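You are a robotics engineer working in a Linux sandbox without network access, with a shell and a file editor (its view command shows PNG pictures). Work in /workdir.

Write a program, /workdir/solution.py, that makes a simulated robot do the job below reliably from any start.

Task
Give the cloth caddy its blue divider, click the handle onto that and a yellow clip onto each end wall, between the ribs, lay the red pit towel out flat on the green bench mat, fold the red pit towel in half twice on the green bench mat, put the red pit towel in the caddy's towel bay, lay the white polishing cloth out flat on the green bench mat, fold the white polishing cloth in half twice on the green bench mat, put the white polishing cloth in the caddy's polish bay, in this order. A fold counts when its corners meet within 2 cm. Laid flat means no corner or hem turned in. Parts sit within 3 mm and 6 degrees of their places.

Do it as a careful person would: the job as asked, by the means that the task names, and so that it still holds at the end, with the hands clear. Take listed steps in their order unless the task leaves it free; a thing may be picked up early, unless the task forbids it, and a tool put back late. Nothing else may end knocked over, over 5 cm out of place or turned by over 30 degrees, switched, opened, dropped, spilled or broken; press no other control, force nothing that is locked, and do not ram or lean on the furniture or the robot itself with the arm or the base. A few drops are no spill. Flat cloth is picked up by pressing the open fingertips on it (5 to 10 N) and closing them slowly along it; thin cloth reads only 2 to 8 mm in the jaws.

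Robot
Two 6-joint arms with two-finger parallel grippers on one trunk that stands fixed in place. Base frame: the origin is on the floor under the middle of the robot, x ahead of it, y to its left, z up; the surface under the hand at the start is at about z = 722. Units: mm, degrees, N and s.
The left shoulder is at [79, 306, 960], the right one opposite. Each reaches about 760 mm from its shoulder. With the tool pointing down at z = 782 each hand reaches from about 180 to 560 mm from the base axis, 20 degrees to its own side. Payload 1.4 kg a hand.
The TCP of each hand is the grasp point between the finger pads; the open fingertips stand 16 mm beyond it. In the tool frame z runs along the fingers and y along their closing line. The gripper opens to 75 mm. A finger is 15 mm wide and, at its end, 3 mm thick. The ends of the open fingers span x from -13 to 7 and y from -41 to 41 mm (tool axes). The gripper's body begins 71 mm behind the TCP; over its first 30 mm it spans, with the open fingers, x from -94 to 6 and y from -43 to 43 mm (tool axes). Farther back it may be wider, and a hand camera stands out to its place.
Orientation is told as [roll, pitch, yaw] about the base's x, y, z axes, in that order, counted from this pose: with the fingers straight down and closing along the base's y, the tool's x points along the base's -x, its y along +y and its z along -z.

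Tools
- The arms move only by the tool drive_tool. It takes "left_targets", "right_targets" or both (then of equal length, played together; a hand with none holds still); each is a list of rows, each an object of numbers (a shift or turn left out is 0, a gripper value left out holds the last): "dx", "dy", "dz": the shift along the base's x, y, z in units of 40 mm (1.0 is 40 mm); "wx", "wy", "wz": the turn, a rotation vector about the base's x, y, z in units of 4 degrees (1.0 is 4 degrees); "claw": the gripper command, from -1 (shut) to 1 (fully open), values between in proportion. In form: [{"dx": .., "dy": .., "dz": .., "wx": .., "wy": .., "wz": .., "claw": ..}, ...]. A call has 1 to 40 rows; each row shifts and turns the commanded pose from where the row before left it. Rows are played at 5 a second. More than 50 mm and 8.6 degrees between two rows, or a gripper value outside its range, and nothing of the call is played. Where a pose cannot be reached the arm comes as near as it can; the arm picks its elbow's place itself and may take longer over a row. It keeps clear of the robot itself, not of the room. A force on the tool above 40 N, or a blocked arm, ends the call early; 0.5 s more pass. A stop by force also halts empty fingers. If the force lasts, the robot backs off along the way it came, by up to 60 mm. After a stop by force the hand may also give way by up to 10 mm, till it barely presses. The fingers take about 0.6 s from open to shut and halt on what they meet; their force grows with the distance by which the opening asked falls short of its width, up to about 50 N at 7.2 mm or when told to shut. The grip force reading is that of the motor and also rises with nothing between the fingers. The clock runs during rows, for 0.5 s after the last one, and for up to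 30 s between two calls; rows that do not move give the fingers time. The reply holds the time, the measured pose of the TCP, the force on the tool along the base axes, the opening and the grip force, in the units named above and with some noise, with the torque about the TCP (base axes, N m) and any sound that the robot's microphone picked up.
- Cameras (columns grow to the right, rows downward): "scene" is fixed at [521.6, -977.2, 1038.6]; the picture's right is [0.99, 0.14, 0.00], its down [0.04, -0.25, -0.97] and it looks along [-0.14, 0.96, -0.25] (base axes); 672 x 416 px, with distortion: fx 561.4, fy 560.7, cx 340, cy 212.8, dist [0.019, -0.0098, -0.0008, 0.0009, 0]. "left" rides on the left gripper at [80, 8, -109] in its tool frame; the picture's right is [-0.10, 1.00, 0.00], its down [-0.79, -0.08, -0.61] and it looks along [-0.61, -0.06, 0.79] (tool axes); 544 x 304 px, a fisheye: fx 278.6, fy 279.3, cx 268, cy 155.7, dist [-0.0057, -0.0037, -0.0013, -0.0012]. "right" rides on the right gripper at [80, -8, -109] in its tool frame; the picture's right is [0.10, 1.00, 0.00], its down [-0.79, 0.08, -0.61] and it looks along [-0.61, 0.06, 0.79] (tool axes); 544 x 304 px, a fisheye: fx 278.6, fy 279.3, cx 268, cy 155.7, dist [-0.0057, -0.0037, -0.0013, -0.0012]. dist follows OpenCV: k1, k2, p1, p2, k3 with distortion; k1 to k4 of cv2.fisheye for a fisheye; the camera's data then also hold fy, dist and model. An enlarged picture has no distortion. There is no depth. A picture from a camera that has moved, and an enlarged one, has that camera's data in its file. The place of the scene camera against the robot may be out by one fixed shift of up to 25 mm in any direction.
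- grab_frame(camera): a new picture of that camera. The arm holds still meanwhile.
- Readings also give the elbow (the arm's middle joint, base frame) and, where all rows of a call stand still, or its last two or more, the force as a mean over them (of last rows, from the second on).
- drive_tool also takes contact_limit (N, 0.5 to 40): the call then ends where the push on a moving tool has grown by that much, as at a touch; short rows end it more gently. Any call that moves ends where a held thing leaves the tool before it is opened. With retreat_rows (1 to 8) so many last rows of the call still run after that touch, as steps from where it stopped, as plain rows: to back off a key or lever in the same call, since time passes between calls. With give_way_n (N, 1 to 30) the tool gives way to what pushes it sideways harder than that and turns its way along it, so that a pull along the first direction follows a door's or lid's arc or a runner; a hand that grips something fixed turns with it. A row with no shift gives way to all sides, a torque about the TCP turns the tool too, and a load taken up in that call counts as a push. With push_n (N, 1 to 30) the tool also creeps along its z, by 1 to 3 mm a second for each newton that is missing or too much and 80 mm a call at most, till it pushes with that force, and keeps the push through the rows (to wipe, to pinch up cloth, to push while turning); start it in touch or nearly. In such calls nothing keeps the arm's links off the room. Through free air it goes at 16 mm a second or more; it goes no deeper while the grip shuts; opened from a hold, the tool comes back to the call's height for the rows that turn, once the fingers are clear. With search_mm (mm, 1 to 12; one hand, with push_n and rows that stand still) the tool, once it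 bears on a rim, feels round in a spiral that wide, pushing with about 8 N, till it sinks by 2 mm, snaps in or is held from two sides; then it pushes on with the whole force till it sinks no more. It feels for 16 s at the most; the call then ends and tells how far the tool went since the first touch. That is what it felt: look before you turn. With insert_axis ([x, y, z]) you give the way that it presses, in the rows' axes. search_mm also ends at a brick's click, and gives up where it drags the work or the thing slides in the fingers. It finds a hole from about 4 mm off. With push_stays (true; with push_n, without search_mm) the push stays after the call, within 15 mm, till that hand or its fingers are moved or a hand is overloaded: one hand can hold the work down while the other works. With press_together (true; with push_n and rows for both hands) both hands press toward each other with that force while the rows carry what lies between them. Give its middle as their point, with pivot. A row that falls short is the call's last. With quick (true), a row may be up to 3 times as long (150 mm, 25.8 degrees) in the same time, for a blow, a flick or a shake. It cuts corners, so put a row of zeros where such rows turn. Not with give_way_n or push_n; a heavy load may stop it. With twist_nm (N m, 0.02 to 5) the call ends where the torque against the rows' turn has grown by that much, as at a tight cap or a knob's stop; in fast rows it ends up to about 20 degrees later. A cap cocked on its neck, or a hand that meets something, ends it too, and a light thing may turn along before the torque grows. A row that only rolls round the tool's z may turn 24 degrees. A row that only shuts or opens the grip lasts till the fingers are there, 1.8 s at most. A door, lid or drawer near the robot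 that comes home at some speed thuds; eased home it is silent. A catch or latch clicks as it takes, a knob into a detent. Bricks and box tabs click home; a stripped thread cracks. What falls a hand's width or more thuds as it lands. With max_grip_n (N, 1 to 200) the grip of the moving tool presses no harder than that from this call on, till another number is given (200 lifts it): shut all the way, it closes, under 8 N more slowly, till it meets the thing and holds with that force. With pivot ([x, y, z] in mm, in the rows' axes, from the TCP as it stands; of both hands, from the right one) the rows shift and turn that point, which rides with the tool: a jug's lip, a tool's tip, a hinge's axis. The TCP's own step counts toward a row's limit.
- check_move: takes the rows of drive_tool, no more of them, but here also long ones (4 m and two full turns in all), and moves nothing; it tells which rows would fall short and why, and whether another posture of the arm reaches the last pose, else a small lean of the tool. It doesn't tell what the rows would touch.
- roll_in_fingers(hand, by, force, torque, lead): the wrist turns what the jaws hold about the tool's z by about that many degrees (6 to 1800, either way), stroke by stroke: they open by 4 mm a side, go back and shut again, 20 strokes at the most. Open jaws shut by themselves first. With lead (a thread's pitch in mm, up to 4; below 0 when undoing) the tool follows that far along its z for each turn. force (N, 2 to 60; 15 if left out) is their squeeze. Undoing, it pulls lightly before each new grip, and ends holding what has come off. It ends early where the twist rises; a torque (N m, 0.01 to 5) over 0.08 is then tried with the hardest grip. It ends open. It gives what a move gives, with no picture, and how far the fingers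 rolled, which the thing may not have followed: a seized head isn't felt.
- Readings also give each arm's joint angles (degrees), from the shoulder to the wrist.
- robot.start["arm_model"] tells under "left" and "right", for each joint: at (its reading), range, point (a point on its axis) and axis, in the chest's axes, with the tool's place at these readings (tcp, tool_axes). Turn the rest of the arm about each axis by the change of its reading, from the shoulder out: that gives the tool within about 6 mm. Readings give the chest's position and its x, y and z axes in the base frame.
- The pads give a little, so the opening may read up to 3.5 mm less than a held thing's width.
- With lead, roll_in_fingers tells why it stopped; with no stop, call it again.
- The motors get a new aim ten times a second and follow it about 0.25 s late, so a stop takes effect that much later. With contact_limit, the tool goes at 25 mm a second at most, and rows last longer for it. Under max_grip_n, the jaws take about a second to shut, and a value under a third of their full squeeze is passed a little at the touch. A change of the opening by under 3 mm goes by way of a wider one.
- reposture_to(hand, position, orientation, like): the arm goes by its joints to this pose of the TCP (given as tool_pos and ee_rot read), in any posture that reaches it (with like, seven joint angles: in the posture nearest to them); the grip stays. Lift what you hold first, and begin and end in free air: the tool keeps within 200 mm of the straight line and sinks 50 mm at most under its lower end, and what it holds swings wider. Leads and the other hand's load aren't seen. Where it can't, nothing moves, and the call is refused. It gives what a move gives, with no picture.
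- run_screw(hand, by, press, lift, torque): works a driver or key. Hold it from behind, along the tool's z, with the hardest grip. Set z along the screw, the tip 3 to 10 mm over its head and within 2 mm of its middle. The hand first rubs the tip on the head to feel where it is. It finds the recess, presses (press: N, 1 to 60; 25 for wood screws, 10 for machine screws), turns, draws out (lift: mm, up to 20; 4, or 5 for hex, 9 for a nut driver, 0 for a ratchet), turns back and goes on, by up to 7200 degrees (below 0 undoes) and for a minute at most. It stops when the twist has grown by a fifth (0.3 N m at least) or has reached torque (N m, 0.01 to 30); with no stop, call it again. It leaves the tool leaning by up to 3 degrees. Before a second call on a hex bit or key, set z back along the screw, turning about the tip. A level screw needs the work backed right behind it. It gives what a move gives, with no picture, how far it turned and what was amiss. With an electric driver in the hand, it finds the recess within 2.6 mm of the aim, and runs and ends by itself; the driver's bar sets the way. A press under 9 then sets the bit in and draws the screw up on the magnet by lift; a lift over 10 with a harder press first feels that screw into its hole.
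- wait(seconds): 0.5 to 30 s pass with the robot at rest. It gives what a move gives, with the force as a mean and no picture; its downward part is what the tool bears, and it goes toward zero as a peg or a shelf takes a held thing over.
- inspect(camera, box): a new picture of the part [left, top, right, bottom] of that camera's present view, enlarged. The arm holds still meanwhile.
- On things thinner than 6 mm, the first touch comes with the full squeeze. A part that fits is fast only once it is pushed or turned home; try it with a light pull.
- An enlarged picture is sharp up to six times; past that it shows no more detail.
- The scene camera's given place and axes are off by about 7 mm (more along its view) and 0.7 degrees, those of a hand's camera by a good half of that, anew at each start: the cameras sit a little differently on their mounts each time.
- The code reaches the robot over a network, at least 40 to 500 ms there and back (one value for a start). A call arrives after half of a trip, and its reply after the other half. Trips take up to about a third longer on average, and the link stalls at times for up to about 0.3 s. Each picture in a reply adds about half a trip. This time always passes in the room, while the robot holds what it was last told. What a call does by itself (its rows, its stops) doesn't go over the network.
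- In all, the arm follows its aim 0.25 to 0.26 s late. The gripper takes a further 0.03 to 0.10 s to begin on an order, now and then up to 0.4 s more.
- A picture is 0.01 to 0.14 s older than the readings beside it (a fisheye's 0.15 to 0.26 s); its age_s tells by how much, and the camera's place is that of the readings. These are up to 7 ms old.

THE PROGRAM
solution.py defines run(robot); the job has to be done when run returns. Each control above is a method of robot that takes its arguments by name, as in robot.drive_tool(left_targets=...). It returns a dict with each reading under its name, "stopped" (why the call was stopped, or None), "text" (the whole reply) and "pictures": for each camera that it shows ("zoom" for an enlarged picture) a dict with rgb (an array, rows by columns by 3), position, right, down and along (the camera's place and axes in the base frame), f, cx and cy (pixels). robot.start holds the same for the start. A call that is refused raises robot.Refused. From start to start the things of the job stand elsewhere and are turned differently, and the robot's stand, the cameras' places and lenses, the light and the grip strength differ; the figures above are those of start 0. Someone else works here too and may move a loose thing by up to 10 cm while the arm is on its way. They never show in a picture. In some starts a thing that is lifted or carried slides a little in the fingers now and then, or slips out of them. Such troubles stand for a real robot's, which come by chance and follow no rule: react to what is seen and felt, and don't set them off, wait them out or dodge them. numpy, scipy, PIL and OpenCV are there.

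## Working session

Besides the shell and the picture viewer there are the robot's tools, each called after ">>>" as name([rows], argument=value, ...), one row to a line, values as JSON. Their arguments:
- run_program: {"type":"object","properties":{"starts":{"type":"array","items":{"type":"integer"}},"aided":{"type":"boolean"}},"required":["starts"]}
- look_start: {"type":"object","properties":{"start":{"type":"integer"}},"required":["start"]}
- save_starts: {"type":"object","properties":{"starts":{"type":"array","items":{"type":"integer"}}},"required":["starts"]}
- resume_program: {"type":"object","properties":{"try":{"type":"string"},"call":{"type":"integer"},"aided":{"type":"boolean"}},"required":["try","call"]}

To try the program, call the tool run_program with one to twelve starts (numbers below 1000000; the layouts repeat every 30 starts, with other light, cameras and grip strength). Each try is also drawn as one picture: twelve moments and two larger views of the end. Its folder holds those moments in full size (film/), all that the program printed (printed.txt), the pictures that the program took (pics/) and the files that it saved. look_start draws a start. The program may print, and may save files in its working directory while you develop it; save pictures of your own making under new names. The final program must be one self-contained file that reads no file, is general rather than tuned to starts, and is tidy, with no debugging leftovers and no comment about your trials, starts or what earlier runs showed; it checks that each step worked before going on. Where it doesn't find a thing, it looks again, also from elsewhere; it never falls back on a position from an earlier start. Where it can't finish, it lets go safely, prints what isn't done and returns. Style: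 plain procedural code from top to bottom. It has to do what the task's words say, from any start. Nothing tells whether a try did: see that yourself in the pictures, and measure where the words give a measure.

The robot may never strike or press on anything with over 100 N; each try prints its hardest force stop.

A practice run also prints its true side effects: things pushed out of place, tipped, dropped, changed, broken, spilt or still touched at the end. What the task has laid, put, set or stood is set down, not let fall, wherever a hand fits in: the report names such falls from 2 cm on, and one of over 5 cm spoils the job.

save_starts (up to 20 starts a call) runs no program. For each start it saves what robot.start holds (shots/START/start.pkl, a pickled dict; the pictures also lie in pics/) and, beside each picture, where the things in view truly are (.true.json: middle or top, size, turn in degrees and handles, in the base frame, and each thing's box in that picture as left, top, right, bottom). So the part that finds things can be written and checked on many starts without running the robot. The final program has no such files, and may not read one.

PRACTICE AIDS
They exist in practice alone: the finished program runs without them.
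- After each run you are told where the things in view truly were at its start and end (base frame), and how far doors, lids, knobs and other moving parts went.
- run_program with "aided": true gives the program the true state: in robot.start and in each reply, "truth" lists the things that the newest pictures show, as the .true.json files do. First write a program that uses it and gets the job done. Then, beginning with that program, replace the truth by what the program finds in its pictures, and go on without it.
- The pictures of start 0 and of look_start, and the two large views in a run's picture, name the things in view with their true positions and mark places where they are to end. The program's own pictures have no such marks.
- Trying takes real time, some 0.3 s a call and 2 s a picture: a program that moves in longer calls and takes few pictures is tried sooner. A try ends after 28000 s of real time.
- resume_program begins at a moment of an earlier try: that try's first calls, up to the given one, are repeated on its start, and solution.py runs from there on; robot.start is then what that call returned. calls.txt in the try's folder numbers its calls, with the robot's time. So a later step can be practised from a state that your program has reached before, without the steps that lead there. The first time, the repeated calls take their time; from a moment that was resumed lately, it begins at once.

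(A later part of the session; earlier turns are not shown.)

```bash
cd /workdir && cat src/d_cloth.py | head -c 29000
```

```text
# ---------------------------------------------------------------- seeing cloth

CELL = 1.5  # the size of a pixel in a cloth's map
EAST, NORTH = np.array([1.0, 0.0, 0.0]), np.array([0.0, 1.0, 0.0])
V = dict(span=42, beyond=0, force=6, press=2, share=1, inset=22, bias=0.4)
TOWEL = {'name': 'red pit towel', 'colour': 'red', 'side': 260.0, 'layer': 6.0, 'bay': 'towel'}
POLISHER = {'name': 'white polishing cloth', 'colour': 'white', 'side': 258.0, 'layer': 2.0, 'bay': 'polish'}


def on_mat(x, y, height=0.0):
    return place(frame('mat'), [x, y, MAT_TOP + height])


def work_spot():
    """The place on the mat for the middle of an open cloth, where both hands reach it best."""
    return on_mat(np.clip(418 - frame('mat')[0][0], -24, 24), 8)


def cloth_evidence(view, cloth, grid):
    """Above zero where the line of sight to a point of a grid meets the cloth."""
    evidence = sample(tint(view, cloth['colour']), project(view, grid))
    behind = sight_crossing(view, grid, TABLE)
    evidence[local(frame('mat'), behind)[..., 0] < -MAT[0] / 2 - 28] = -1
    evidence[over_caddy(view, grid, RIM, 9) | over_caddy(view, grid, TABLE, 7)] = -1
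    if cloth['colour'] == 'white':
        evidence[sample(np.float32(cover(view, place(S['holder'][0], box_corners(S['holder'][1])))), project(view, grid)) > 0] = -1
    return evidence


def map_cloth(view, cloth, centre):
    """The cloth as a view shows it from above: its outline, its area and each point's depth inside it. None if it isn't there."""
    grid = ground(centre, 330, CELL)
    evidence = cloth_evidence(view, cloth, grid)
    wood = np.uint8((sample(tint(view, 'wood'), project(view, grid)) > 0) | (sample(tint(view, 'green'), project(view, grid)) > 0))
    wood = cv2.morphologyEx(wood, cv2.MORPH_OPEN, np.ones((7, 7)))
    if not wood.any():
        return None
    bench = cv2.fillConvexPoly(np.zeros_like(wood), cv2.convexHull(cv2.findNonZero(wood)), 1)
    mask = cv2.morphologyEx(np.uint8(evidence > 0) * bench, cv2.MORPH_OPEN, cv2.getStructuringElement(cv2.MORPH_CROSS, (3, 3)))
    contours = cv2.findContours(cv2.morphologyEx(mask, cv2.MORPH_CLOSE, np.ones((5, 5))), cv2.RETR_EXTERNAL, cv2.CHAIN_APPROX_NONE)[0]
    contour = max(contours, key=cv2.contourArea, default=None)
    if contour is None or cv2.contourArea(contour) * CELL ** 2 < 0.1 * cloth['side'] ** 2:
        return None
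    mask = cv2.drawContours(np.zeros_like(mask), [contour], 0, 1, -1)
    outline = grid[contour[::-1, 0, 1], contour[::-1, 0, 0]]
    outline = (np.roll(outline, 1, 0) + 2 * outline + np.roll(outline, -1, 0)) / 4
    run = np.r_[0, np.cumsum(length(np.diff(outline, axis=0)))]
    outline = np.column_stack([np.interp(np.arange(run[-1]), run, axis) for axis in outline.T])
    unseen = cv2.dilate(np.uint8(np.isnan(evidence)), np.ones((5, 5)))
    light = cv2.GaussianBlur(np.log(np.nan_to_num(sample(view['rgb'].sum(2), project(view, grid))) + 10), (0, 0), 0.7)
    return {'grid': grid, 'depth': cv2.distanceTransform(mask, cv2.DIST_L2, 5) * CELL, 'outline': outline, 'view': view,
            'creases': cv2.morphologyEx(light, cv2.MORPH_BLACKHAT, np.ones((7, 7))),
            'middle': grid[mask > 0].mean(0), 'open': mask.sum() * (CELL / cloth['side']) ** 2, 'whole': (unseen & mask).sum() < 12}


def depth_at(shape, points):
    cells = np.clip(((points - shape['grid'][0, 0])[..., :2] / CELL).round().astype(int), 0, len(shape['grid']) - 1)
    return shape['depth'][cells[..., 1], cells[..., 0]]


def see_cloth(cloth, near, layers=1):
    """Maps the cloth from above with the right camera, searching the bench for it if need be."""
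    for centre in [near, on_mat(70, -250), on_mat(0, 0), on_mat(230, -120), on_mat(-60, -280)]:
        shape = None
        for height in (435 - 45 * layers, 420, 460):
            park('left')
            travel('right', sight_pose('right', centre, height, slant=0.13), 75)
            stagger()
            view = look('right', BELOW)
            loosen('mat', 0.5)
            locate(view, 7, ('mat',), 0.4)
            shape = map_cloth(view, cloth, at_height(centre, MAT_TOP + 1 + layers * cloth['layer'] / 2))
            if not shape or shape['whole'] and length((shape['middle'] - centre) * FLAT) < 110:
                break
            centre = at_height(shape['middle'], MAT_TOP)
        if shape:
            note_shape(cloth, shape)
            return shape
    raise RuntimeError(f"the {cloth['name']} was not found")


def bends(outline, reach):
    """By how much the outline turns at each point, judged over a length to either side."""
    before, after = outline - np.roll(outline, reach, 0), np.roll(outline, -reach, 0) - outline
    return wrap(bearing(after.T) - bearing(before.T))


def cloth_tips(shape):
    """The outline's points, each with how much it looks like one of the cloth's own corners, from 0 to 1."""
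    outline = shape['outline']
    near, far = bends(outline, 8), bends(outline, 26)
    strength, found = near + far, []
    for index in np.argsort(-strength):
        if strength[index] < 65 or len(found) == 7:
            break
        if all(abs(wrap(index - tip['index'], len(outline))) > 24 for tip in found):
            creases = shape['creases'][(length(shape['grid'] - outline[index]) < 50) & (shape['depth'] > 5)]
            roughness = np.sqrt(creases @ creases / (len(creases) + 1))
            odds = np.exp(0.063 * min(near[index], 85) - 0.02 * abs(far[index] - 90) - 5) / (roughness + 0.01) ** 0.65
            found.append({'index': index, 'point': outline[index], 'likeness': odds / (1 + odds),
                          'inward': unit(outline[index - 26] + outline[(index + 26) % len(outline)] - 2 * outline[index])})
    return found


def four_sides(shape, ahead=EAST):
    """The corners of the four-sided figure that best follows the outline, and how far the outline strays from it.

    Facing ahead, the corners run: far left, near left, near right, far right."""
    outline = shape['outline']
    corners = np.c_[cv2.boxPoints(cv2.minAreaRect(np.float32(outline[:, :2]))), [MAT_TOP] * 4]
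    corners = corners[np.argsort(bearing((corners - corners.mean(0)).T))]
    corners = max((np.roll(corners, shift, 0) for shift in range(4)), key=lambda order: unit(order[0] - order[1]) @ ahead)
    for _ in range(3):
        ways = np.roll(corners, -1, 0) - corners
        across = np.cross(unit(ways)[:, None], outline - corners[:, None])[..., 2]
        along = ((outline - corners[:, None]) * ways[:, None]).sum(2) / length(ways)[:, None] ** 2
        lines = []
        for side in range(4):
            points = outline[(np.abs(across).argmin(0) == side) & (np.abs(along[side] - 0.5) < 0.42), :2]
            if len(points) < 10:
                return corners, np.inf
            dx, dy, x, y = cv2.fitLine(np.float32(points), cv2.DIST_HUBER, 0, 0.01, 0.01)[:, 0]
            lines.append([dy, -dx, dx * y - dy * x])
        crossings = np.cross(np.roll(lines, 1, 0), lines).astype(float)
        if np.abs(crossings[:, 2]).min() < 0.5:
            return corners, np.inf
        corners = np.c_[crossings[:, :2] / crossings[:, 2:], [MAT_TOP] * 4]
    blunt = length((outline - corners[:, None]) * FLAT).min(1).max()
    return corners, max(np.abs(across).min(0).max(), 0.7 * blunt)


def outermost(shape, corners):
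    """The points of the outline that reach farthest toward the corners of a four-sided figure."""
    outward = unit(corners - np.roll(corners, 1, 0)) + unit(corners - np.roll(corners, -1, 0))
    return shape['outline'][(shape['outline'] @ outward.T).argmax(0)]


def sides_of(corners):
    return length(np.roll(corners, -1, 0) - corners)


# ---------------------------------------------------------------- holding cloth

def obstacles():
    return caddy_walls() + fitted_parts() + [S['holder']]


def strain(hand, pose, shape, boxes):
    """A cost that grows as a pose nears the arm's limits, the robot's trunk or a thing on the bench. Also gives the arm's balls."""
    balls, points = balls_at(hand, pose), place(pose, shape)
    room = clearance(points, boxes) if points[:, 2].min() < TABLE + 90 else 99
    return max(0, 3 - reserve(hand, pose)) ** 2 + max(0, 14 - trunk_room(balls)) ** 2 + 4 * max(0, 7 - room) ** 2, balls


def crowding(left, right):
    return (np.maximum(0, 26 - arms_apart(left, right)) ** 3).sum(axis=(-1, -2)) ** (2 / 3) / 3


def upper_hand(hand, gap):
    points = hand_points(hand, gap)
    return points[points[:, 2] < 2][::2]


def touches(hand, inner, outer):
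    """The ways to set the open fingertips down on two points, each with its cost."""
    gap, found = length(outer - inner) - 3, []
    shape, boxes = upper_hand(hand, gap), obstacles()
    for side in (1, -1):
        across = side * unit(outer - inner)
        down = unit(across * across[2] - UP)
        for tilt in (0, 12, 22, 30, 36, 40, 44, 48, 52, -12, -24):
            rotation = turn(-tilt * across) @ np.column_stack([np.cross(across, down), across, down])
            pose = (inner + outer) / 2 - rotation @ TIP, rotation
            if reserve(hand, pose) > -6:
                cost, balls = strain(hand, pose, shape, boxes)
                if cost < 90:
                    found.append({'hand': hand, 'inner': inner, 'outer': outer, 'side': side, 'pose': pose, 'gap': gap,
                                  'cost': cost / 20 + max(tilt, -2 * tilt) / 30, 'balls': balls + (inner - outer) * [0.6, 0.6, 0]})
    return found


def best_pair(lefts, rights):
    """The cheapest pinch for each hand such that the arms stay apart, and their cost."""
    if not lefts or not rights:
        return np.inf, None
    lefts, rights = (sorted(found, key=lambda pinch: pinch['cost'])[:70] for found in (lefts, rights))
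    balls, costs = np.array([pinch['balls'] for pinch in rights]), np.array([pinch['cost'] for pinch in rights])
    gaps = np.array([arms_apart(pinch['balls'], balls).min(axis=(1, 2)) for pinch in lefts])
    costs = np.where(gaps > 12, (np.maximum(0, 45 - gaps) / 14) ** 2 + costs + [[pinch['cost']] for pinch in lefts], np.inf)
    left, right = np.unravel_index(costs.argmin(), costs.shape)
    return costs.min(), [lefts[left], rights[right]] if costs.min() < np.inf else None


def roomy(ends, gap=24, now=True):
    """Poses with the fingertips at the given points, turned from the given rotations as far as makes room. Also gives the strain left."""
    poses = {hand: leaning(hand, *ends[hand]) for hand in ends}
    shapes, boxes = {hand: upper_hand(hand, max(gap, S['claw'][hand])) for hand in ends}, obstacles()
    states = {hand: strain(hand, poses[hand], shapes[hand], boxes) if hand in ends else (0, balls_at(hand, goal(hand) if now else parking(hand))) for hand in SIDE}
    cost = states['left'][0] + states['right'][0] + crowding(states['left'][1], states['right'][1])
    for _ in range(30):
        best = cost - 2, None, None
        for hand in ends if cost > 4 else ():
            for axis in np.r_[np.eye(3), -np.eye(3)]:
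                pose = pivoted(poses[hand], ends[hand][0], 4 * axis)
                trial = dict(states, **{hand: strain(hand, pose, shapes[hand], boxes)})
                total = trial['left'][0] + trial['right'][0] + crowding(trial['left'][1], trial['right'][1])
                if total < best[0]:
                    best = total, dict(poses, **{hand: pose}), trial
        if not best[1]:
            break
        cost, poses, states = best
    return poses, cost


def carry_cloth(ends, step=35, claw=None, push=None):
    """Queues straight moves of the fingertips to points; each hand takes up the given rotation as nearly as it can."""
    last, _ = roomy(ends)
    count = max(rows_needed(hand, last[hand], step) for hand in ends)
    longest = max(len(queue) for queue in S['queue'].values())
    for hand in ends:
        pause(hand, longest - len(S['queue'][hand]))
    for rest in range(count, 0, -1):
        poses = last if rest == 1 else roomy({hand: (((rest - 1) * place(goal(hand), TIP) + ends[hand][0]) / rest,
                                                     pose_at(hand, ((rest - 1) * S['goal'][hand] + joints_for(hand, last[hand])) / rest)[1]) for hand in ends})[0]
        for hand, pose in poses.items():
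            plan(hand, pose, None if claw is None else S['claw'][hand] + (claw - S['claw'][hand]) / rest, rows=1,
                 push=None if push is None else S['push'][hand] + (push - S['push'][hand]) / rest)


def shift_hands(hands, shift, step=35, **options):
    carry_cloth({hand: (place(goal(hand), TIP) + shift, goal(hand)[1]) for hand in hands}, step, **options)


def has_cloth(hand):
    return 1.3 < opening(hand) < 30 and S['reply'][hand + '_grasp_force'] > 4


def approach(pinches):
    """Brings the open hands over their pinches, and a hand that has none out of the way. Tells whether they got there."""
    poses = {pinch['hand']: pinch['pose'] for pinch in pinches}
    apart = {hand: pivoted(raised(pose, 105), arm_base(hand), 7 * SIDE[hand] * (len(poses) - 1) * UP) for hand, pose in poses.items()}
    ends = {hand: (place(pose, TIP), pose[1]) for hand, pose in apart.items()}
    above = roomy(ends)[0] if len(ends) == 2 else {hand: leaning(hand, *end) for hand, end in ends.items()}
    for pinch in pinches:
        travel(pinch['hand'], above[pinch['hand']], pinch['gap'])
    for hand in SIDE.keys() - poses.keys():
        park(hand)
    stagger()
    for height, step in ((66, 30), (26, 22), (12, 8)):
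        carry_cloth({hand: (place(pose, TIP) + height * UP, pose[1]) for hand, pose in poses.items()}, step)
    plan_together({hand: raised(pose, 10) for hand, pose in poses.items()})
    return play()


def press_on(pinches, exact):
    """Queues setting the fingertips down on the cloth, from just over their places."""
    for pinch in pinches:
        hand, pose = pinch['hand'], pinch['pose']
        if exact:
            hover(hand, pose, 8)
            line_up(hand, pose, tolerance=1.1)
        else:
            plan(hand, shifted(pose, 0.6 * (place(pose, TIP) - tips(hand)).clip(-6, 6) * FLAT), rows=2)
    for pinch in pinches:
        hand, level = pinch['hand'], place(pinch['pose'], TIP)[2]
        if exact:
            dip(hand, tips(hand)[2] - level, 2)
        plan(hand, raised(goal(hand), 0.6 * (MAT_TOP - level)), rows=2, push=-pinch.get('force', V['force']) * UP)


def pinch_up(pinches, exact=False):
    """Presses the open fingertips on the cloth, closes them along it and lifts a little. Tells whether every hand has cloth."""
    todo = pinches if approach(pinches) else []
    for again in (False, True) if todo else ():
        if again:
            todo = [dict(pinch, force=9, pose=shifted(pinch['pose'], 5 * pinch['inward'])) for pinch in todo]
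            for pinch in todo:
                plan(pinch['hand'], claw=min(75, pinch['gap'] + 14), rows=2)
                plan(pinch['hand'], raised(pinch['pose'], 22), rows=2)
            play()
        press_on(todo, exact)
        for pinch in todo:
            hand = pinch['hand']
            plan(hand, shifted(goal(hand), pinch['shift'] * (pinch['inner'] - pinch['outer']) * FLAT / 2), 0, rows=int(3 + todo[0]['gap'] / 8))
            pause(hand, 2)
        play()
        note_pinch('shut', todo)
        for pinch in todo:
            relax(pinch['hand'])
            plan(pinch['hand'], raised(goal(pinch['hand']), 16), rows=2)
        play()
        note_pinch('lifted', todo)
        todo = [pinch for pinch in pinches if not has_cloth(pinch['hand'])]
        if not todo:
            return True
    drop_cloth([pinch['hand'] for pinch in pinches])
    return False


def drop_cloth(hands, gap=26, away=np.zeros(3)):
    """Opens hands that hold cloth close over the bench, brushes the pinched-up ridge over along a way, and lifts them."""
    for hand in hands:
        plan(hand, claw=max(gap, opening(hand) + 14 * has_cloth(hand)), rows=2)
        pause(hand, 1)
    shift_hands(hands, 0.7 * away, 10)
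    shift_hands(hands, 0.3 * away + 14 * UP, 12)
    shift_hands(hands, 50 * UP, 26)
    if not play():
        shift_hands(hands, 50 * UP, 20)
        play()


def put_back(hands):
    """Lowers whatever cloth hangs from the hands onto the mat and lets go."""
    middle = np.mean([tips(hand) for hand in hands], 0)
    holding = np.mean([tips(hand) for hand in hands if has_cloth(hand)] or [middle], 0)
    shift_hands(hands, at_height(work_spot() + [-40, 0, 0], max(middle[2], MAT_TOP + 200)) - (middle + holding) / 2, 25)
    play()
    shift_hands(hands, (MAT_TOP + 45 - min(tips(hand)[2] for hand in hands)) * UP, 25)
    play()
    drop_cloth(hands, 40)


def carried(hands):
    """Runs the queued carrying. If it is cut short, sets the cloth down on the mat and tells so."""
    if play():
        return True
    put_back(hands)
    return False


def upright(rotation):
    """The rotation with its lean taken out."""
    return turn(unit(np.cross(rotation[:, 2], -UP)) * np.degrees(np.arccos(np.clip(-rotation[2, 2], -1, 1)))) @ rotation


def lay(ends, way, drop, drag):
    """Lays cloth that hangs by a drop down along a way, so that the fingertips end as given (point, rotation)."""
    for back, height, step in ((drop + drag, drop + 30, 35), (drop + drag, drop + 16, 5), (drop + drag - 60, drop - 22, 22), (30, 42, 26), (0, 0, 16)):
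        carry_cloth({hand: (at_height(point - way * back, max(MAT_TOP + height, point[2])), rotation) for hand, (point, rotation) in ends.items()}, step)
    return carried(list(ends))


def smooth_out(pinches, way, level):
    """Undoes pinches that have been brought just over their places: the fingers open along the cloth."""
    hands, gap = [pinch['hand'] for pinch in pinches], min(75, max(pinch['gap'] for pinch in pinches) + 6) if V['share'] > 0 else 36
    note_held('placed', pinches)
    carry_cloth({hand: (at_height(place(goal(hand), TIP), level + 4 * (not V['press'])), goal(hand)[1]) for hand in hands}, 7, push=-V['press'] * UP)
    outward = {pinch['hand']: goal(pinch['hand'])[1][:, 1] * pinch['side'] * FLAT for pinch in pinches}
    carry_cloth({hand: (place(goal(hand), TIP) + (out - 2 * min(0, out @ way) * way) * V['share'] * gap / 2, goal(hand)[1]) for hand, out in outward.items()}, 5, claw=gap)
    shift_hands(hands, 5 * UP, push=np.zeros(3))
    drop_cloth(hands, gap)


# ---------------------------------------------------------------- laying cloth out flat

def pinch_point(shape, target, across, margin):
    """The point nearest to a target at which both open fingertips stand on the cloth, or None."""
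    points = ground(at_height(target, MAT_TOP), 39 + length(across), CELL).reshape(-1, 3)
    points = points[np.minimum(depth_at(shape, points + across), depth_at(shape, points - across)) >= margin]
    return points[length(points - target).argmin()] if len(points) else None


def tip_pinches(hand, shape, tip):
    """The ways for a hand to pinch up a tip of the cloth. The jaws close along a hem: a pinch along the diagonal kinks a corner."""
    found = []
    for angle in range(-75, 91, 15):
        across = yaw(angle) @ tip['inward'] * V['span'] / 2
        point = pinch_point(shape, tip['point'], across, 7)
        for pinch in [] if point is None else touches(hand, point + across, point - across - V['beyond'] * unit(across)):
            found.append(dict(pinch, tip=tip['point'], inward=tip['inward'], shift=min(1, 1.4 * np.cos(np.radians(angle))),
                              cost=pinch['cost'] + (length(point - tip['point']) - V['span'] / 2 + 18) / 15 + max(0, 30 - abs(angle)) / 8))
    return found


def cheapest(cloth, pinches):
    if not pinches:
        raise RuntimeError(f"the {cloth['name']} lies out of reach")
    return min(pinches, key=lambda pinch: pinch['cost'])


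def pull_in(cloth, shape):
    """Draws the cloth's nearest corner onto the mat, where the left hand reaches it."""
    pinch = cheapest(cloth, [dict(pinch, cost=pinch['cost'] - 5 * tip['likeness'] - pinch['shift'] + length(tip['point'] - on_mat(0, 400)) / 25)
                             for tip in cloth_tips(shape) for pinch in tip_pinches('right', shape, tip)])
    target = on_mat(np.clip(local(frame('mat'), pinch['inner'])[0] / 2 - 65, -80, 50), 20, 14)
    way = unit((target - pinch['inner']) * FLAT)
    rotation = yaw(np.clip(wrap(bearing(way) - bearing(-pinch['inward'])), -60, 60)) @ upright(pinch['pose'][1])
    if pinch_up([pinch]):
        shift_hands(['right'], 25 * UP + 25 * way)
        carry_cloth({'right': (target - 30 * way + 15 * UP, rotation)}, 30)
        carry_cloth({'right': (target, rotation)}, 16)
        if carried(['right']):
            smooth_out([pinch], way, MAT_TOP + 3)


def drag_out(cloth, shape):
    """Lifts the cloth by one tip with the right hand and trails it out across the mat. A corner hangs lowest and lands first."""
    pinch = cheapest(cloth, [dict(pinch, cost=pinch['cost'] - 4 * tip['likeness'] - pinch['shift'] - length(tip['point'] - shape['middle']) / 25)
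                             for tip in cloth_tips(shape) for pinch in tip_pinches('right', shape, tip)])
    if not pinch_up([pinch]):
        return
    way = frame('mat')[1] @ yaw(-38)[:, 0]
    rotation = yaw(wrap(bearing(way) - bearing(pinch['inward']), 180)) @ upright(pinch['pose'][1])
    carry_cloth({'right': (at_height((pinch['tip'] + shape['middle']) / 2, MAT_TOP + 290), upright(pinch['pose'][1]))})
    if lay({'right': (work_spot() + 175 * way + 18 * UP, rotation)}, way, 1.41 * cloth['side'] - 50, 10):
        drop_cloth(['right'], 36, 22 * way)


def hem_merit(cloth, shape, tips_seen, first, second):
    """How likely two tips are to be the ends of one hem, and how clean and long that is."""
    count, apart = len(shape['outline']), length(first['point'] - second['point'])
    arc, share = wrap(second['index'] - first['index'], count), apart / cloth['side']
    between = sum(tip['likeness'] for tip in tips_seen if 0 < wrap(tip['index'] - first['index'], count) / arc < 1)
    corners = first['likeness'] * second['likeness'] + 0.25 * max(first['likeness'], second['likeness'])
    return corners * np.interp(share, [0.3, 0.9, 0.99, 1.05, 1.2, 1.5], [0.25, 0.75, 1, 1, 0.1, 0.05]) / (between + min(abs(arc) / apart, 2))


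def choose_corners(cloth, shape):
    """The pinches on the two tips that are likeliest to be the ends of one hem, or None."""
    tips_seen = cloth_tips(shape)
    note_tips(cloth, tips_seen)
    pairs = [(hem_merit(cloth, shape, tips_seen, left, right), left, right) for left in tips_seen for right in tips_seen
             if length(left['point'] - right['point']) > 95 and abs(wrap(bearing(left['point'] - right['point']) - 110)) < 100]
    best, ways = (0.02, None), {}
    for merit, left, right in sorted(pairs, key=lambda pair: -pair[0]):
        if merit <= best[0]:
            break
        line, options = unit(left['point'] - right['point']), []
        for hand, tip in zip(SIDE, (left, right)):
            if (hand, tip['index']) not in ways:
                ways[hand, tip['index']] = tip_pinches(hand, shape, tip)
            options.append([])
            for pinch in ways[hand, tip['index']]:
                spin = wrap(bearing(-pinch['pose'][1][:, 0]) + 90 - bearing(line) - outward(hand, work_spot() + 115 * SIDE[hand] * NORTH))
                options[-1].append(dict(pinch, cost=pinch['cost'] + 4 * (pinch['pose'][1][:, 1] @ line) ** 2 + max(0, abs(spin) - 102) / 15))
        cost, pinches = best_pair(*options)
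        merit *= np.exp(-max(0, cost - 4) / 14) if pinches else 0
        if merit > best[0]:
            best = merit, pinches
            note('pair', merit, cost, left['id'], right['id'])
    return best[1]


def stretch(middle, rotations, width, widest):
    """Draws the hands apart until the cloth between them is taut. Gives their distance then."""
    across = frame('mat')[1][:, 1]
    for _ in range(9):
        width = min(width + 26, widest)
        carry_cloth({hand: (middle + SIDE[hand] * across * width / 2, rotations[hand]) for hand in SIDE}, 9)
        play()
        apart = length(tips('left') - tips('right'))
        if apart < width - 11 or width == widest or not all(has_cloth(hand) for hand in SIDE):
            break
    return apart


def spread(cloth, shape, pinches):
    """Lifts the cloth by two tips, stretches it between the hands and lays it on the mat, the same side up. Gives the way it was laid."""
    left, right = (pinch['tip'] for pinch in pinches)
    ahead, across = frame('mat')[1][:, 0], frame('mat')[1][:, 1]
    swing = yaw(bearing(across) - bearing(left - right))
    away = swing @ (pinches[0]['inward'] + pinches[1]['inward']) @ ahead < -0.2
    way = ahead if away else -ahead
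    if not pinch_up(pinches):
        return way
    rotations = {pinch['hand']: swing @ pinch['pose'][1] for pinch in pinches}
    width, slack = length(tips('left') - tips('right')), cloth['side'] - length(left - right)
    if shape['open'] > 0.7 and slack < 12:
        width += min(slack, 4)
    else:
        width, middle = max(120, width - 8), work_spot() - 30 * way + 280 * UP
        shift_hands(SIDE, np.clip(shape['middle'] - (left + right) / 2, -50, 50) * FLAT + 130 * UP)
        carry_cloth({hand: (middle + SIDE[hand] * across * width / 2, rotations[hand]) for hand in SIDE})
        width = stretch(middle, rotations, width, cloth['side'] + 30) - 2
    inset = np.mean([abs(swing @ (pinch['inner'] - pinch['tip']) @ ahead) for pinch in pinches])
    note('spread', width, inset, 'away', away, round(bearing(left - right)))
    if not all(has_cloth(hand) for hand in SIDE):
        put_back(list(SIDE))
    elif width < cloth['side'] + 6:
        middle = on_mat(np.clip((455 if away else 378) - frame('mat')[0][0], -28, 28), 5, 14)
        ends = {hand: (middle + way * (cloth['side'] / 2 - inset - 10) + SIDE[hand] * across * width / 2, rotations[hand]) for hand in SIDE}
        if lay(ends, way, cloth['side'] - inset, 65):
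            smooth_out(pinches, way, MAT_TOP + 3)
    else:
        ends = {hand: (work_spot() + yaw(15) @ (SIDE[hand] * across * width / 2 - 60 * ahead) + 22 * UP, yaw(15) @ rotations[hand]) for hand in SIDE}
        if lay(ends, -yaw(15) @ ahead, 0.8 * cloth['side'], 30):
            drop_cloth(list(SIDE), 36, -12 * ahead)
    return way


def wipes(hand, start, end):
    """The ways to press the shut fingertips on a point and draw them to another, each with its cost."""
    found, shape, boxes = [], upper_hand(hand, 0), obstacles()
    for angle in outward(hand, start) + np.array([0, 45, 70, 90, 110, 135]):
        for touch in touches(hand, start - 2 * yaw(angle)[:, 0], start + 2 * yaw(angle)[:, 0]):
            cost, _ = strain(hand, shifted(touch['pose'], end - start), shape, boxes)
            found += [dict(touch, end=end, cost=touch['cost'] + min(cost, 300) / 30)]
    return found


def draw_along(starts, ends):
    """Presses on the cloth at two points and draws it along the mat; where the hands don't fit side by side, one does it in the middle."""
    _, pair = min((best_pair(wipes('left', starts[left], ends[left]), wipes('right', starts[1 - left], ends[1 - left]))
                   for left in (0, 1) if (starts[left] - starts[1 - left]) @ [-0.4, 1, 0] >= 0), key=lambda option: option[0])
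    pair = pair or sorted(wipes('right', starts.mean(0), ends.mean(0)), key=lambda touch: touch['cost'])[:1]
    hands = [touch['hand'] for touch in pair]
    note_wipe(pair)
    if pair and approach(pair):
        shift_hands(hands, -10 * UP, 5, push=-3.5 * UP)
        carry_cloth({touch['hand']: (touch['end'], goal(touch['hand'])[1]) for touch in pair}, 10)
        shift_hands(hands, 8 * UP, push=np.zeros(3))
        shift_hands(hands, 40 * UP, 25)
        play()


def shortfalls(cloth, shape):
    """The open cloth's corners, and for each side its outward direction and by how much it may be turned in."""
    outline = shape['outline']
    corners = outermost(shape, four_sides(shape)[0])
    angle = wrap(cv2.minAreaRect(np.float32(outline[:, :2]))[2], 90)
    normals = np.array([yaw(angle + quarter)[:, 0] for quarter in (90, 180, 270, 0)])
    reaches, marks = outline @ normals.T, length(outline - corners[:, None]).argmin(1)
    hems = [np.roll(reaches[:, side], -marks[side])[:(marks[(side + 1) % 4] - marks[side]) % len(outline) + 1] for side in range(4)]
    narrowness = np.maximum(0, cloth['side'] - 2 - reaches.max(0) - np.roll(reaches.max(0), 2))
    return corners, normals, reaches.max(0) - [hem.min() for hem in hems] + narrowness


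def room_beyond(shape, way):
    """How far the cloth can be drawn along a way before its hem leaves the mat or the hands' reach."""
    room = MAT[:2] @ np.abs(way[:2]) / 2 / np.abs(way[:2]).sum() + 4 - ((shape['outline'] - on_mat(0, 0)) @ way).max()
    return min(room, shape['outline'][:, 0].min() - 250) if way[0] < -0.7 else room


def pull_out(cloth, shape, side, least):
    """Draws the cloth by the corners of one side, at least so far and on toward the middle of the mat. That pulls ridges out."""
    cor
```

```bash
cd /workdir && sed -n '/^def pull_out/,$p' src/d_cloth.py; cat src/e10.py src/y_begin.py
```

```text
def pull_out(cloth, shape, side, least):
    """Draws the cloth by the corners of one side, at least so far and on toward the middle of the mat. That pulls ridges out."""
    corners, normals, _ = shortfalls(cloth, shape)
    corners, way = corners[[side, (side + 1) % 4]], frame('mat')[1] @ yaw(90 + 90 * side)[:, 0]
    starts = [pinch_point(shape, corner, np.zeros(3), 13) for corner in corners]
    if all(start is not None for start in starts):
        along, middle = np.cross(UP, way), corners.mean(0)
        off = work_spot() + way * cloth['side'] / 2 - middle
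        shift = way * max(least, off @ way)
        shift += along * np.clip(off @ along, -length(shift) / 3, length(shift) / 3)
        swing = yaw(np.clip(wrap(bearing(along) - bearing(corners[1] - corners[0])), -length(shift) / 4, length(shift) / 4))
        stretching = min(1.1, (cloth['side'] + 2) / length(corners[1] - corners[0]))
        draw_along(np.array(starts), at_height(middle, MAT_TOP) + shift + stretching * ((starts - middle) * FLAT) @ swing.T)


def push_in(shape, side, gap, distance):
    """Draws the cloth inward from behind a hem. That unrolls the hem if it is tucked under, and leaves a ridge to be pulled out."""
    corners = outermost(shape, four_sides(shape)[0])
    ends, others = corners[[side, (side + 1) % 4]], corners[[side - 1, side - 2]]
    inward = unit((others - ends).sum(0))
    starts = (ends + (gap + 42) * unit(others - ends) + 20 * unit(ends[::-1] - ends)) * FLAT + MAT_TOP * UP
    draw_along(starts, starts + distance * inward)


def tidy(cloth, shape, suspicion):
    """Works on the side of the open cloth that seems most turned in, and suspects that side less afterwards."""
    _, normals, gaps = shortfalls(cloth, shape)
    side = np.argmax(gaps + suspicion)
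    distance, suspicion[side] = np.clip(1.6 * gaps[side] + 15, 30, 75), -8
    room = room_beyond(shape, -normals[side])
    note('tidy', gaps, side, distance, room)
    if room > 0.8 * distance:
        pull_out(cloth, shape, (side + 2) % 4, min(room, distance + 10))
    else:
        push_in(shape, side, gaps[side], distance)
    shape = see_cloth(cloth, work_spot())
    if not lies_flat(cloth, shape):
        _, normals, gaps = shortfalls(cloth, shape)
        note('tidy back', gaps)
        pull_out(cloth, shape, side, min(gaps[side] + 20, room_beyond(shape, normals[side])))
        shape = see_cloth(cloth, work_spot())
    return shape


def unevenness(cloth, shape):
    """How far the outline is from that of the flat cloth: up to 1 with no corner or hem turned in."""
    corners, stray = four_sides(shape)
    points = outermost(shape, corners)
    sharpness = [max([bend for bend, point in zip(bends(shape['outline'], 12), shape['outline']) if length(point - corner) < 6]) for corner in points]
    note('uneven', sides_of(points), length(points[:2] - points[2:]), np.array(sharpness))
    return max((1 - shape['open']) / 0.05, stray / 11, (cloth['side'] - sides_of(points).min()) / 12, (90 - min(sharpness)) / 28)


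def on_the_mat(shape):
    return (np.abs(local(frame('mat'), shape['outline'])[:, :2]) < MAT[:2] / 2 + 5).all()


def lies_flat(cloth, shape):
    return shape['open'] > 0.9 and on_the_mat(shape) and unevenness(cloth, shape) < 1


def nearly_flat(cloth, shape):
    """Whether the cloth lies open and about square on the mat, so that drawing it along may do the rest."""
    if shape['open'] < 0.8 or length((shape['middle'] - on_mat(0, 0)) * FLAT) > 80:
        return False
    corners, normals, gaps = shortfalls(cloth, shape)
    return gaps.max() < 52 and abs(bearing(normals[3])) < 18 and four_sides(shape)[1] < 24


def lay_flat(cloth, shape):
    """Works on the cloth until it lies open and flat on the mat. Gives its map."""
    suspicion, tidied, stalled, before = np.zeros(4), 0, 0, 0
    for attempt in range(V['tries']):
        if lies_flat(cloth, shape):
            return shape
        note_attempt(attempt, shape)
        if tidied < 3 and nearly_flat(cloth, shape):
            shape, tidied = tidy(cloth, shape, suspicion), tidied + 1
            continue
        stalled = stalled + 1 if shape['open'] < min(before + 0.06, 0.62) else 0
        tidied, before, near = 0, shape['open'], work_spot()
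        pinches = stalled < 2 and choose_corners(cloth, shape)
        if pinches:
            suspicion = np.array([0, 0, 0, 8] if spread(cloth, shape, pinches)[0] > 0 else [0, 8, 0, 0])
        elif length(shape['middle'] - work_spot()) > 210:
            pull_in(cloth, shape)
            near, before = (2 * near + shape['middle']) / 3, 0
        else:
            drag_out(cloth, shape)
            before = 0
        shape = see_cloth(cloth, near)
    raise RuntimeError(f"the {cloth['name']} would not lie flat")


# ---------------------------------------------------------------- folding and stowing

def top_pinches(hand, point, jaws, span, slack, inward):
    """The ways to pinch up a ridge at a point, with the jaws closing about along a line. A leaning hand reaches in farther."""
    found = []
    for off in range(-slack, slack + 1, 10):
        half = yaw(off) @ jaws * span / 2
        for touch in touches(hand, point - half, point + half):
            shift = 8 * touch['pose'][1][:, 2] * FLAT
            found.append(dict(touch, pose=shifted(touch['pose'], shift), balls=touch['balls'] + shift + 1.2 * half,
                              cost=touch['cost'] + (off / 12) ** 2, inward=inward, shift=0))
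    return found


def fold(cloth, shape, layers, ahead, middle, way):
    """Pinches up both ends of the middle line, lifts it till the halves hang together, and lays them down about a middle point.

    Ahead: the direction across the fold now. Way: the direction in which the fold is to lead on the way down."""
    corners, _ = four_sides(shape, ahead)
    corners = outermost(shape, corners) if layers == 1 else corners
    ends = np.array([corners[0] + corners[1], corners[2] + corners[3]]) / 2
    line = unit(ends[0] - ends[1])
    ahead, thickness = np.cross(line, UP), layers * cloth['layer']
    swing = yaw(wrap(bearing(way) - bearing(ahead), 180))
    options = []
    for hand, end, inset in zip(SIDE, ends, (9, 11) if layers == 1 else (8, V['inset'])):
        end = end - V['bias'] * thickness * way @ swing  # the half that ends up below takes the longer way round
        inward, edge = -SIDE[hand] * line, shape['outline'][np.abs((shape['outline'] - end) @ ahead) < 35]
        edge = edge[(edge - shape['middle']) @ inward < 0]
        point = at_height(end + inward * (np.median((edge - end) @ inward) + inset), MAT_TOP + thickness)
        options.append(top_pinches(hand, point, ahead, V['span%d' % layers], 20, inward))
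    cost, pinches = best_pair(*options)
    note('fold pair', cost)
    if not pinches or not pinch_up(pinches, True):
        return
    half, drop = length(tips('left') - tips('right')) / 2 + 1, cloth['side'] / 2 - pinches[0]['gap'] / 2 + 4
    lead = middle + way * (drop - cloth['side'] / 4) + (8 + 2 * thickness) * UP
    shift_hands(SIDE, (drop - 10) * UP, 22)
    if lay({pinch['hand']: (lead + SIDE[pinch['hand']] * half * swing @ line, swing @ pinch['pose'][1]) for pinch in pinches}, way, drop + 3, 60):
        note_held('placed', pinches)
        drop_cloth(list(SIDE), 22 + 2 * thickness, 32 * way)


def edge_pinches(hand, point, inward, thickness):
    """The ways to pinch up all layers at a point of the outline."""
    outer = at_height(point + V['from'] * inward, MAT_TOP + thickness * (V['from'] > 0))
    inner = at_height(point + V['bite'] * inward, MAT_TOP + thickness * (1 if V['from'] > 0 else 0.45))
    return [dict(touch, inward=inward, shift=1, force=V['force4']) for touch in touches(hand, inner, outer)]


def fold_over(cloth, shape, way):
    """Pinches up the middle of a strip's end and carries it over to the other end."""
    corners, _ = four_sides(shape, way)
    start, target = (corners[1] + corners[2]) / 2, (corners[0] + corners[3]) / 2
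    way = unit(target - start)
    start, target = start + 12 * np.cross(way, UP), target + 12 * np.cross(way, UP)
    pinch = cheapest(cloth, edge_pinches('right', start, way, 2 * cloth['layer']))
    if not pinch_up([pinch]):
        return
    start, end = tips('right') - 14 * UP, target - V['bite'] * way + (22 + 2 * cloth['layer']) * UP
    for angle in np.radians([30, 60, 90, 120, 150, 180]):
        share = (1 - np.cos(angle)) / 2
        carry_cloth({'right': (start + share * (end - start) + 0.37 * length(end - start) * np.sin(angle) * UP,
                               turn(np.cross(UP, way) * 50 * share) @ upright(pinch['pose'][1]))}, 20)
    if carried(['right']):
        note_held('placed', [pinch])
        drop_cloth(['right'], away=40 * way)


def stow(cloth, shape, way, bay):
    """Pinches up the folded cloth by its loose edges and lays it into its bay. Way: from the last fold to the loose edges."""
    corners, _ = four_sides(shape, way)
    middle, options, thickness = corners.mean(0), [], 4 * cloth['layer']
    loose = V['loose']
    inward = unit(middle - corners[loose]) if V['stow'] == 'diag' else unit(corners[1] + corners[2] - corners[0] - corners[3])
    point = corners[loose] + 12 * inward * (V['from'] > 0) if V['stow'] == 'diag' else corners[loose] + V['at'] * unit(corners[3 - loose] - corners[loose])
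    if V['stow'] == 'crease':
        point, inward = corners[1 + loose // 3] + V['at'] * unit(corners[3 - loose] - corners[loose]), -inward
    for hand in SIDE:
        found = edge_pinches(hand, point, inward, thickness)
        for side in (1, -1):
            for pinch in sorted((pinch for pinch in found if pinch['side'] == side), key=lambda pinch: pinch['cost'])[:4:3]:
                for quarter in (0, 90, -90, 180):
                    swing = yaw(quarter + wrap(bearing(frame('caddy')[1][:, 0]) - bearing(corners[0] - corners[1]), 90))
                    end = bay + swing @ ((pinch['inner'] - middle) * FLAT) + (12 + 0.7 * thickness) * UP, swing @ pinch['pose'][1]
                    if length(turn_vector(leaning(hand, *end)[1] @ end[1].T)) < 50:
                        poses, cost = roomy({hand: end}, 50, False)
                        cost += length(turn_vector(end[1].T @ poses[hand][1]) * [1, 1, 2]) / 3
                        options.append((cost + abs(quarter) / 30 + 3 * pinch['cost'], pinch, end, -swing @ inward))
    if not options:
        raise RuntimeError(f"the folded {cloth['name']} lies out of reach")
    cost, pinch, (point, rotation), onward = min(options, key=lambda option: option[0])
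    hand, drop = pinch['hand'], ((corners - pinch['inner']) @ inward).max()
    note('stow', cost, hand, onward, drop)
    if not pinch_up([pinch]):
        return
    top = TABLE + drop + 110
    shift_hands([hand], 0.8 * drop * UP + 0.3 * drop * inward, 20)
    shift_hands([hand], (top - place(goal(hand), TIP)[2]) * UP)
    course = [(drop - 25, drop + 40, 20), (drop + 6, drop + 12, 14), (drop - 30, drop - 16, 14), (0, 0, 14)]
    if V['stow'] == 'crease':
        course = [(drop + 60, drop + 25, 20), (drop - 40, drop - 5, 14), (0, 0, 14)]
    carry_cloth({hand: (at_height(point - onward * course[0][0], top), rotation)}, 28)
    if not carried([hand]):
        return
    note_cloth(cloth, 'over bay')
    for back, height, step in course:
        carry_cloth({hand: (at_height(point - onward * (back - 22 * (V['share'] < 0) * (back == 0)), max(FLOOR + height, point[2])), rotation)}, step)
    play()
    smooth_out([pinch], onward, FLOOR + 2 + 0.5 * thickness)


LIMIT=2150
class Late(Exception): pass
def late(t):
    if time.time()-T0>t or S['reply']['time_s']>t*.5: raise Late()
def draw(n,shape):
    late(1750)
    V['span'],V['beyond']=[(40,0),(60,0),(43,13)][RNG.integers(3)]
    V['press'],V['share']=[(2,1),(0,1),(2,-1)][RNG.integers(3)]
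    log('--- op',n,S['reply']['time_s'],*[V[k] for k in('span','beyond','press','share')])
def stow_variant(real):
    V['stow']=RNG.choice(['diag','mid','mid','crease'] if not real else ['diag','mid','crease']);V['at']=RNG.choice([25,50]) if V['stow']=='mid' else 58
    V['from'],V['bite']=[(-6,56),(16,90)][RNG.integers(2)] if V['stow']!='crease' else (-6,46)
    if V['from']>0 and V['stow']=='mid': V['bite']=76
    V['press'],V['share']=[(0,.5),(1,-1)][RNG.integers(2)];V['force4']=8
    log('===== stow',S['reply']['time_s'],'real' if real else 'trial',*[V[k] for k in('stow','at','from','bite','press','share')])
def do(cloth):
    V.update(tries=10,draw=draw);S['cloth']=cloth;shape=see_cloth(cloth,on_mat(70,-250))
    for round_ in range(3):
        try: shape=lay_flat(cloth,shape);log('FLAT')
        except RuntimeError as e:
            log(e);shape=see_cloth(cloth,work_spot())
            if shape['open']<.85: return
        over=RNG.random()<.25;V.update(span1=RNG.choice([56,72]),span2=RNG.choice([60,76]),inset=RNG.choice([20,28]),force4=7,bite=46);V['from']=-6
        late(1800);log('===== fold',S['reply']['time_s'],V['span1'],V['span2'],V['inset'],'over' if over else 'drape')
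        way=frame('mat')[1]@yaw(180 if over else 155)[:,0];mid=on_mat(np.clip(395-frame('mat')[0][0],-38,5),8 if over else 12)
        for i in range(2):
            fold(cloth,shape,1,EAST,mid,way);shape=see_cloth(cloth,mid,2)
            if shape['open']<.93: break
        if gaps_now(cloth,1)>32 and 'mock' not in os.getcwd(): continue
        late(1900);log('===== fold2',S['reply']['time_s'])
        for i in range(2):
            if over: fold_over(cloth,shape,NORTH);w=NORTH;V['loose']=3;m2=mid+65*NORTH
            else: w=yaw(16)[:,0];m2=mid+[0,10,0];fold(cloth,shape,2,yaw(-90)@way,m2,-w);V['loose']=3
            shape=see_cloth(cloth,m2,4)
            if shape['open']<.47: break
        note_scene()
        if gaps_now(cloth,2)>50 and 'mock' not in os.getcwd(): continue
        for i in range(2):
            if gaps_now(cloth,2)>35 and 'mock' not in os.getcwd(): break
            late(1950);stow_variant(False);m2=on_mat(-20,20);stow(cloth,shape,w,m2);shape=see_cloth(cloth,m2,4)
            w=yaw(45)@unit((own(cloth).mean(0)-shape['middle'])*FLAT) if 'mock' not in os.getcwd() else w
        late(2000);stow_variant(True);bay=place(frame('caddy'),[BAY[cloth['bay']],0,FLOOR]);stow(cloth,shape,w,bay)
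        park('right');travel('left',sight_pose('left',bay,260),75);stagger();look('left');note_cloth(cloth,'stowed')
        return True
def main(robot):
    begin(robot);survey()
    S['holder']=((on_mat(190,75,30),np.eye(3)),np.array([30.,180,64]))
    S['fitted']=[((np.array([0,0,746.]),yaw(90)),PLATE),((np.array([0,0,777.]),yaw(90)),TAB),((np.array([0,0,788.]),yaw(90)),SIZE['handle'])]
    jobs=[POLISHER,TOWEL][::1 if START%2 else -1]
    try:
        if do(jobs[0]): late(1400);do(jobs[1])
    except Late: log('LATE')
def begin(robot):
    S.clear()
    S.update(robot=robot, reply=robot.start, command={}, goal={}, lead={}, trim={}, push={}, fitted=[], held={}, snaps=0, adrift=set(),
             queue={hand: [] for hand in SIDE}, calibration=np.r_[ARM_GUESS, ARM_GUESS, np.zeros(6)],
             covariance=np.diag(np.r_[ARM_SPREAD, ARM_SPREAD, np.ones(6)] ** 2))
    S['claw'] = {hand: opening(hand) for hand in SIDE}
    S['mount'] = {hand: compose(invert(reading(hand)), picture_pose(robot.start['pictures'][hand])) for hand in SIDE}
    for hand in SIDE:
        forget_command(hand)
```

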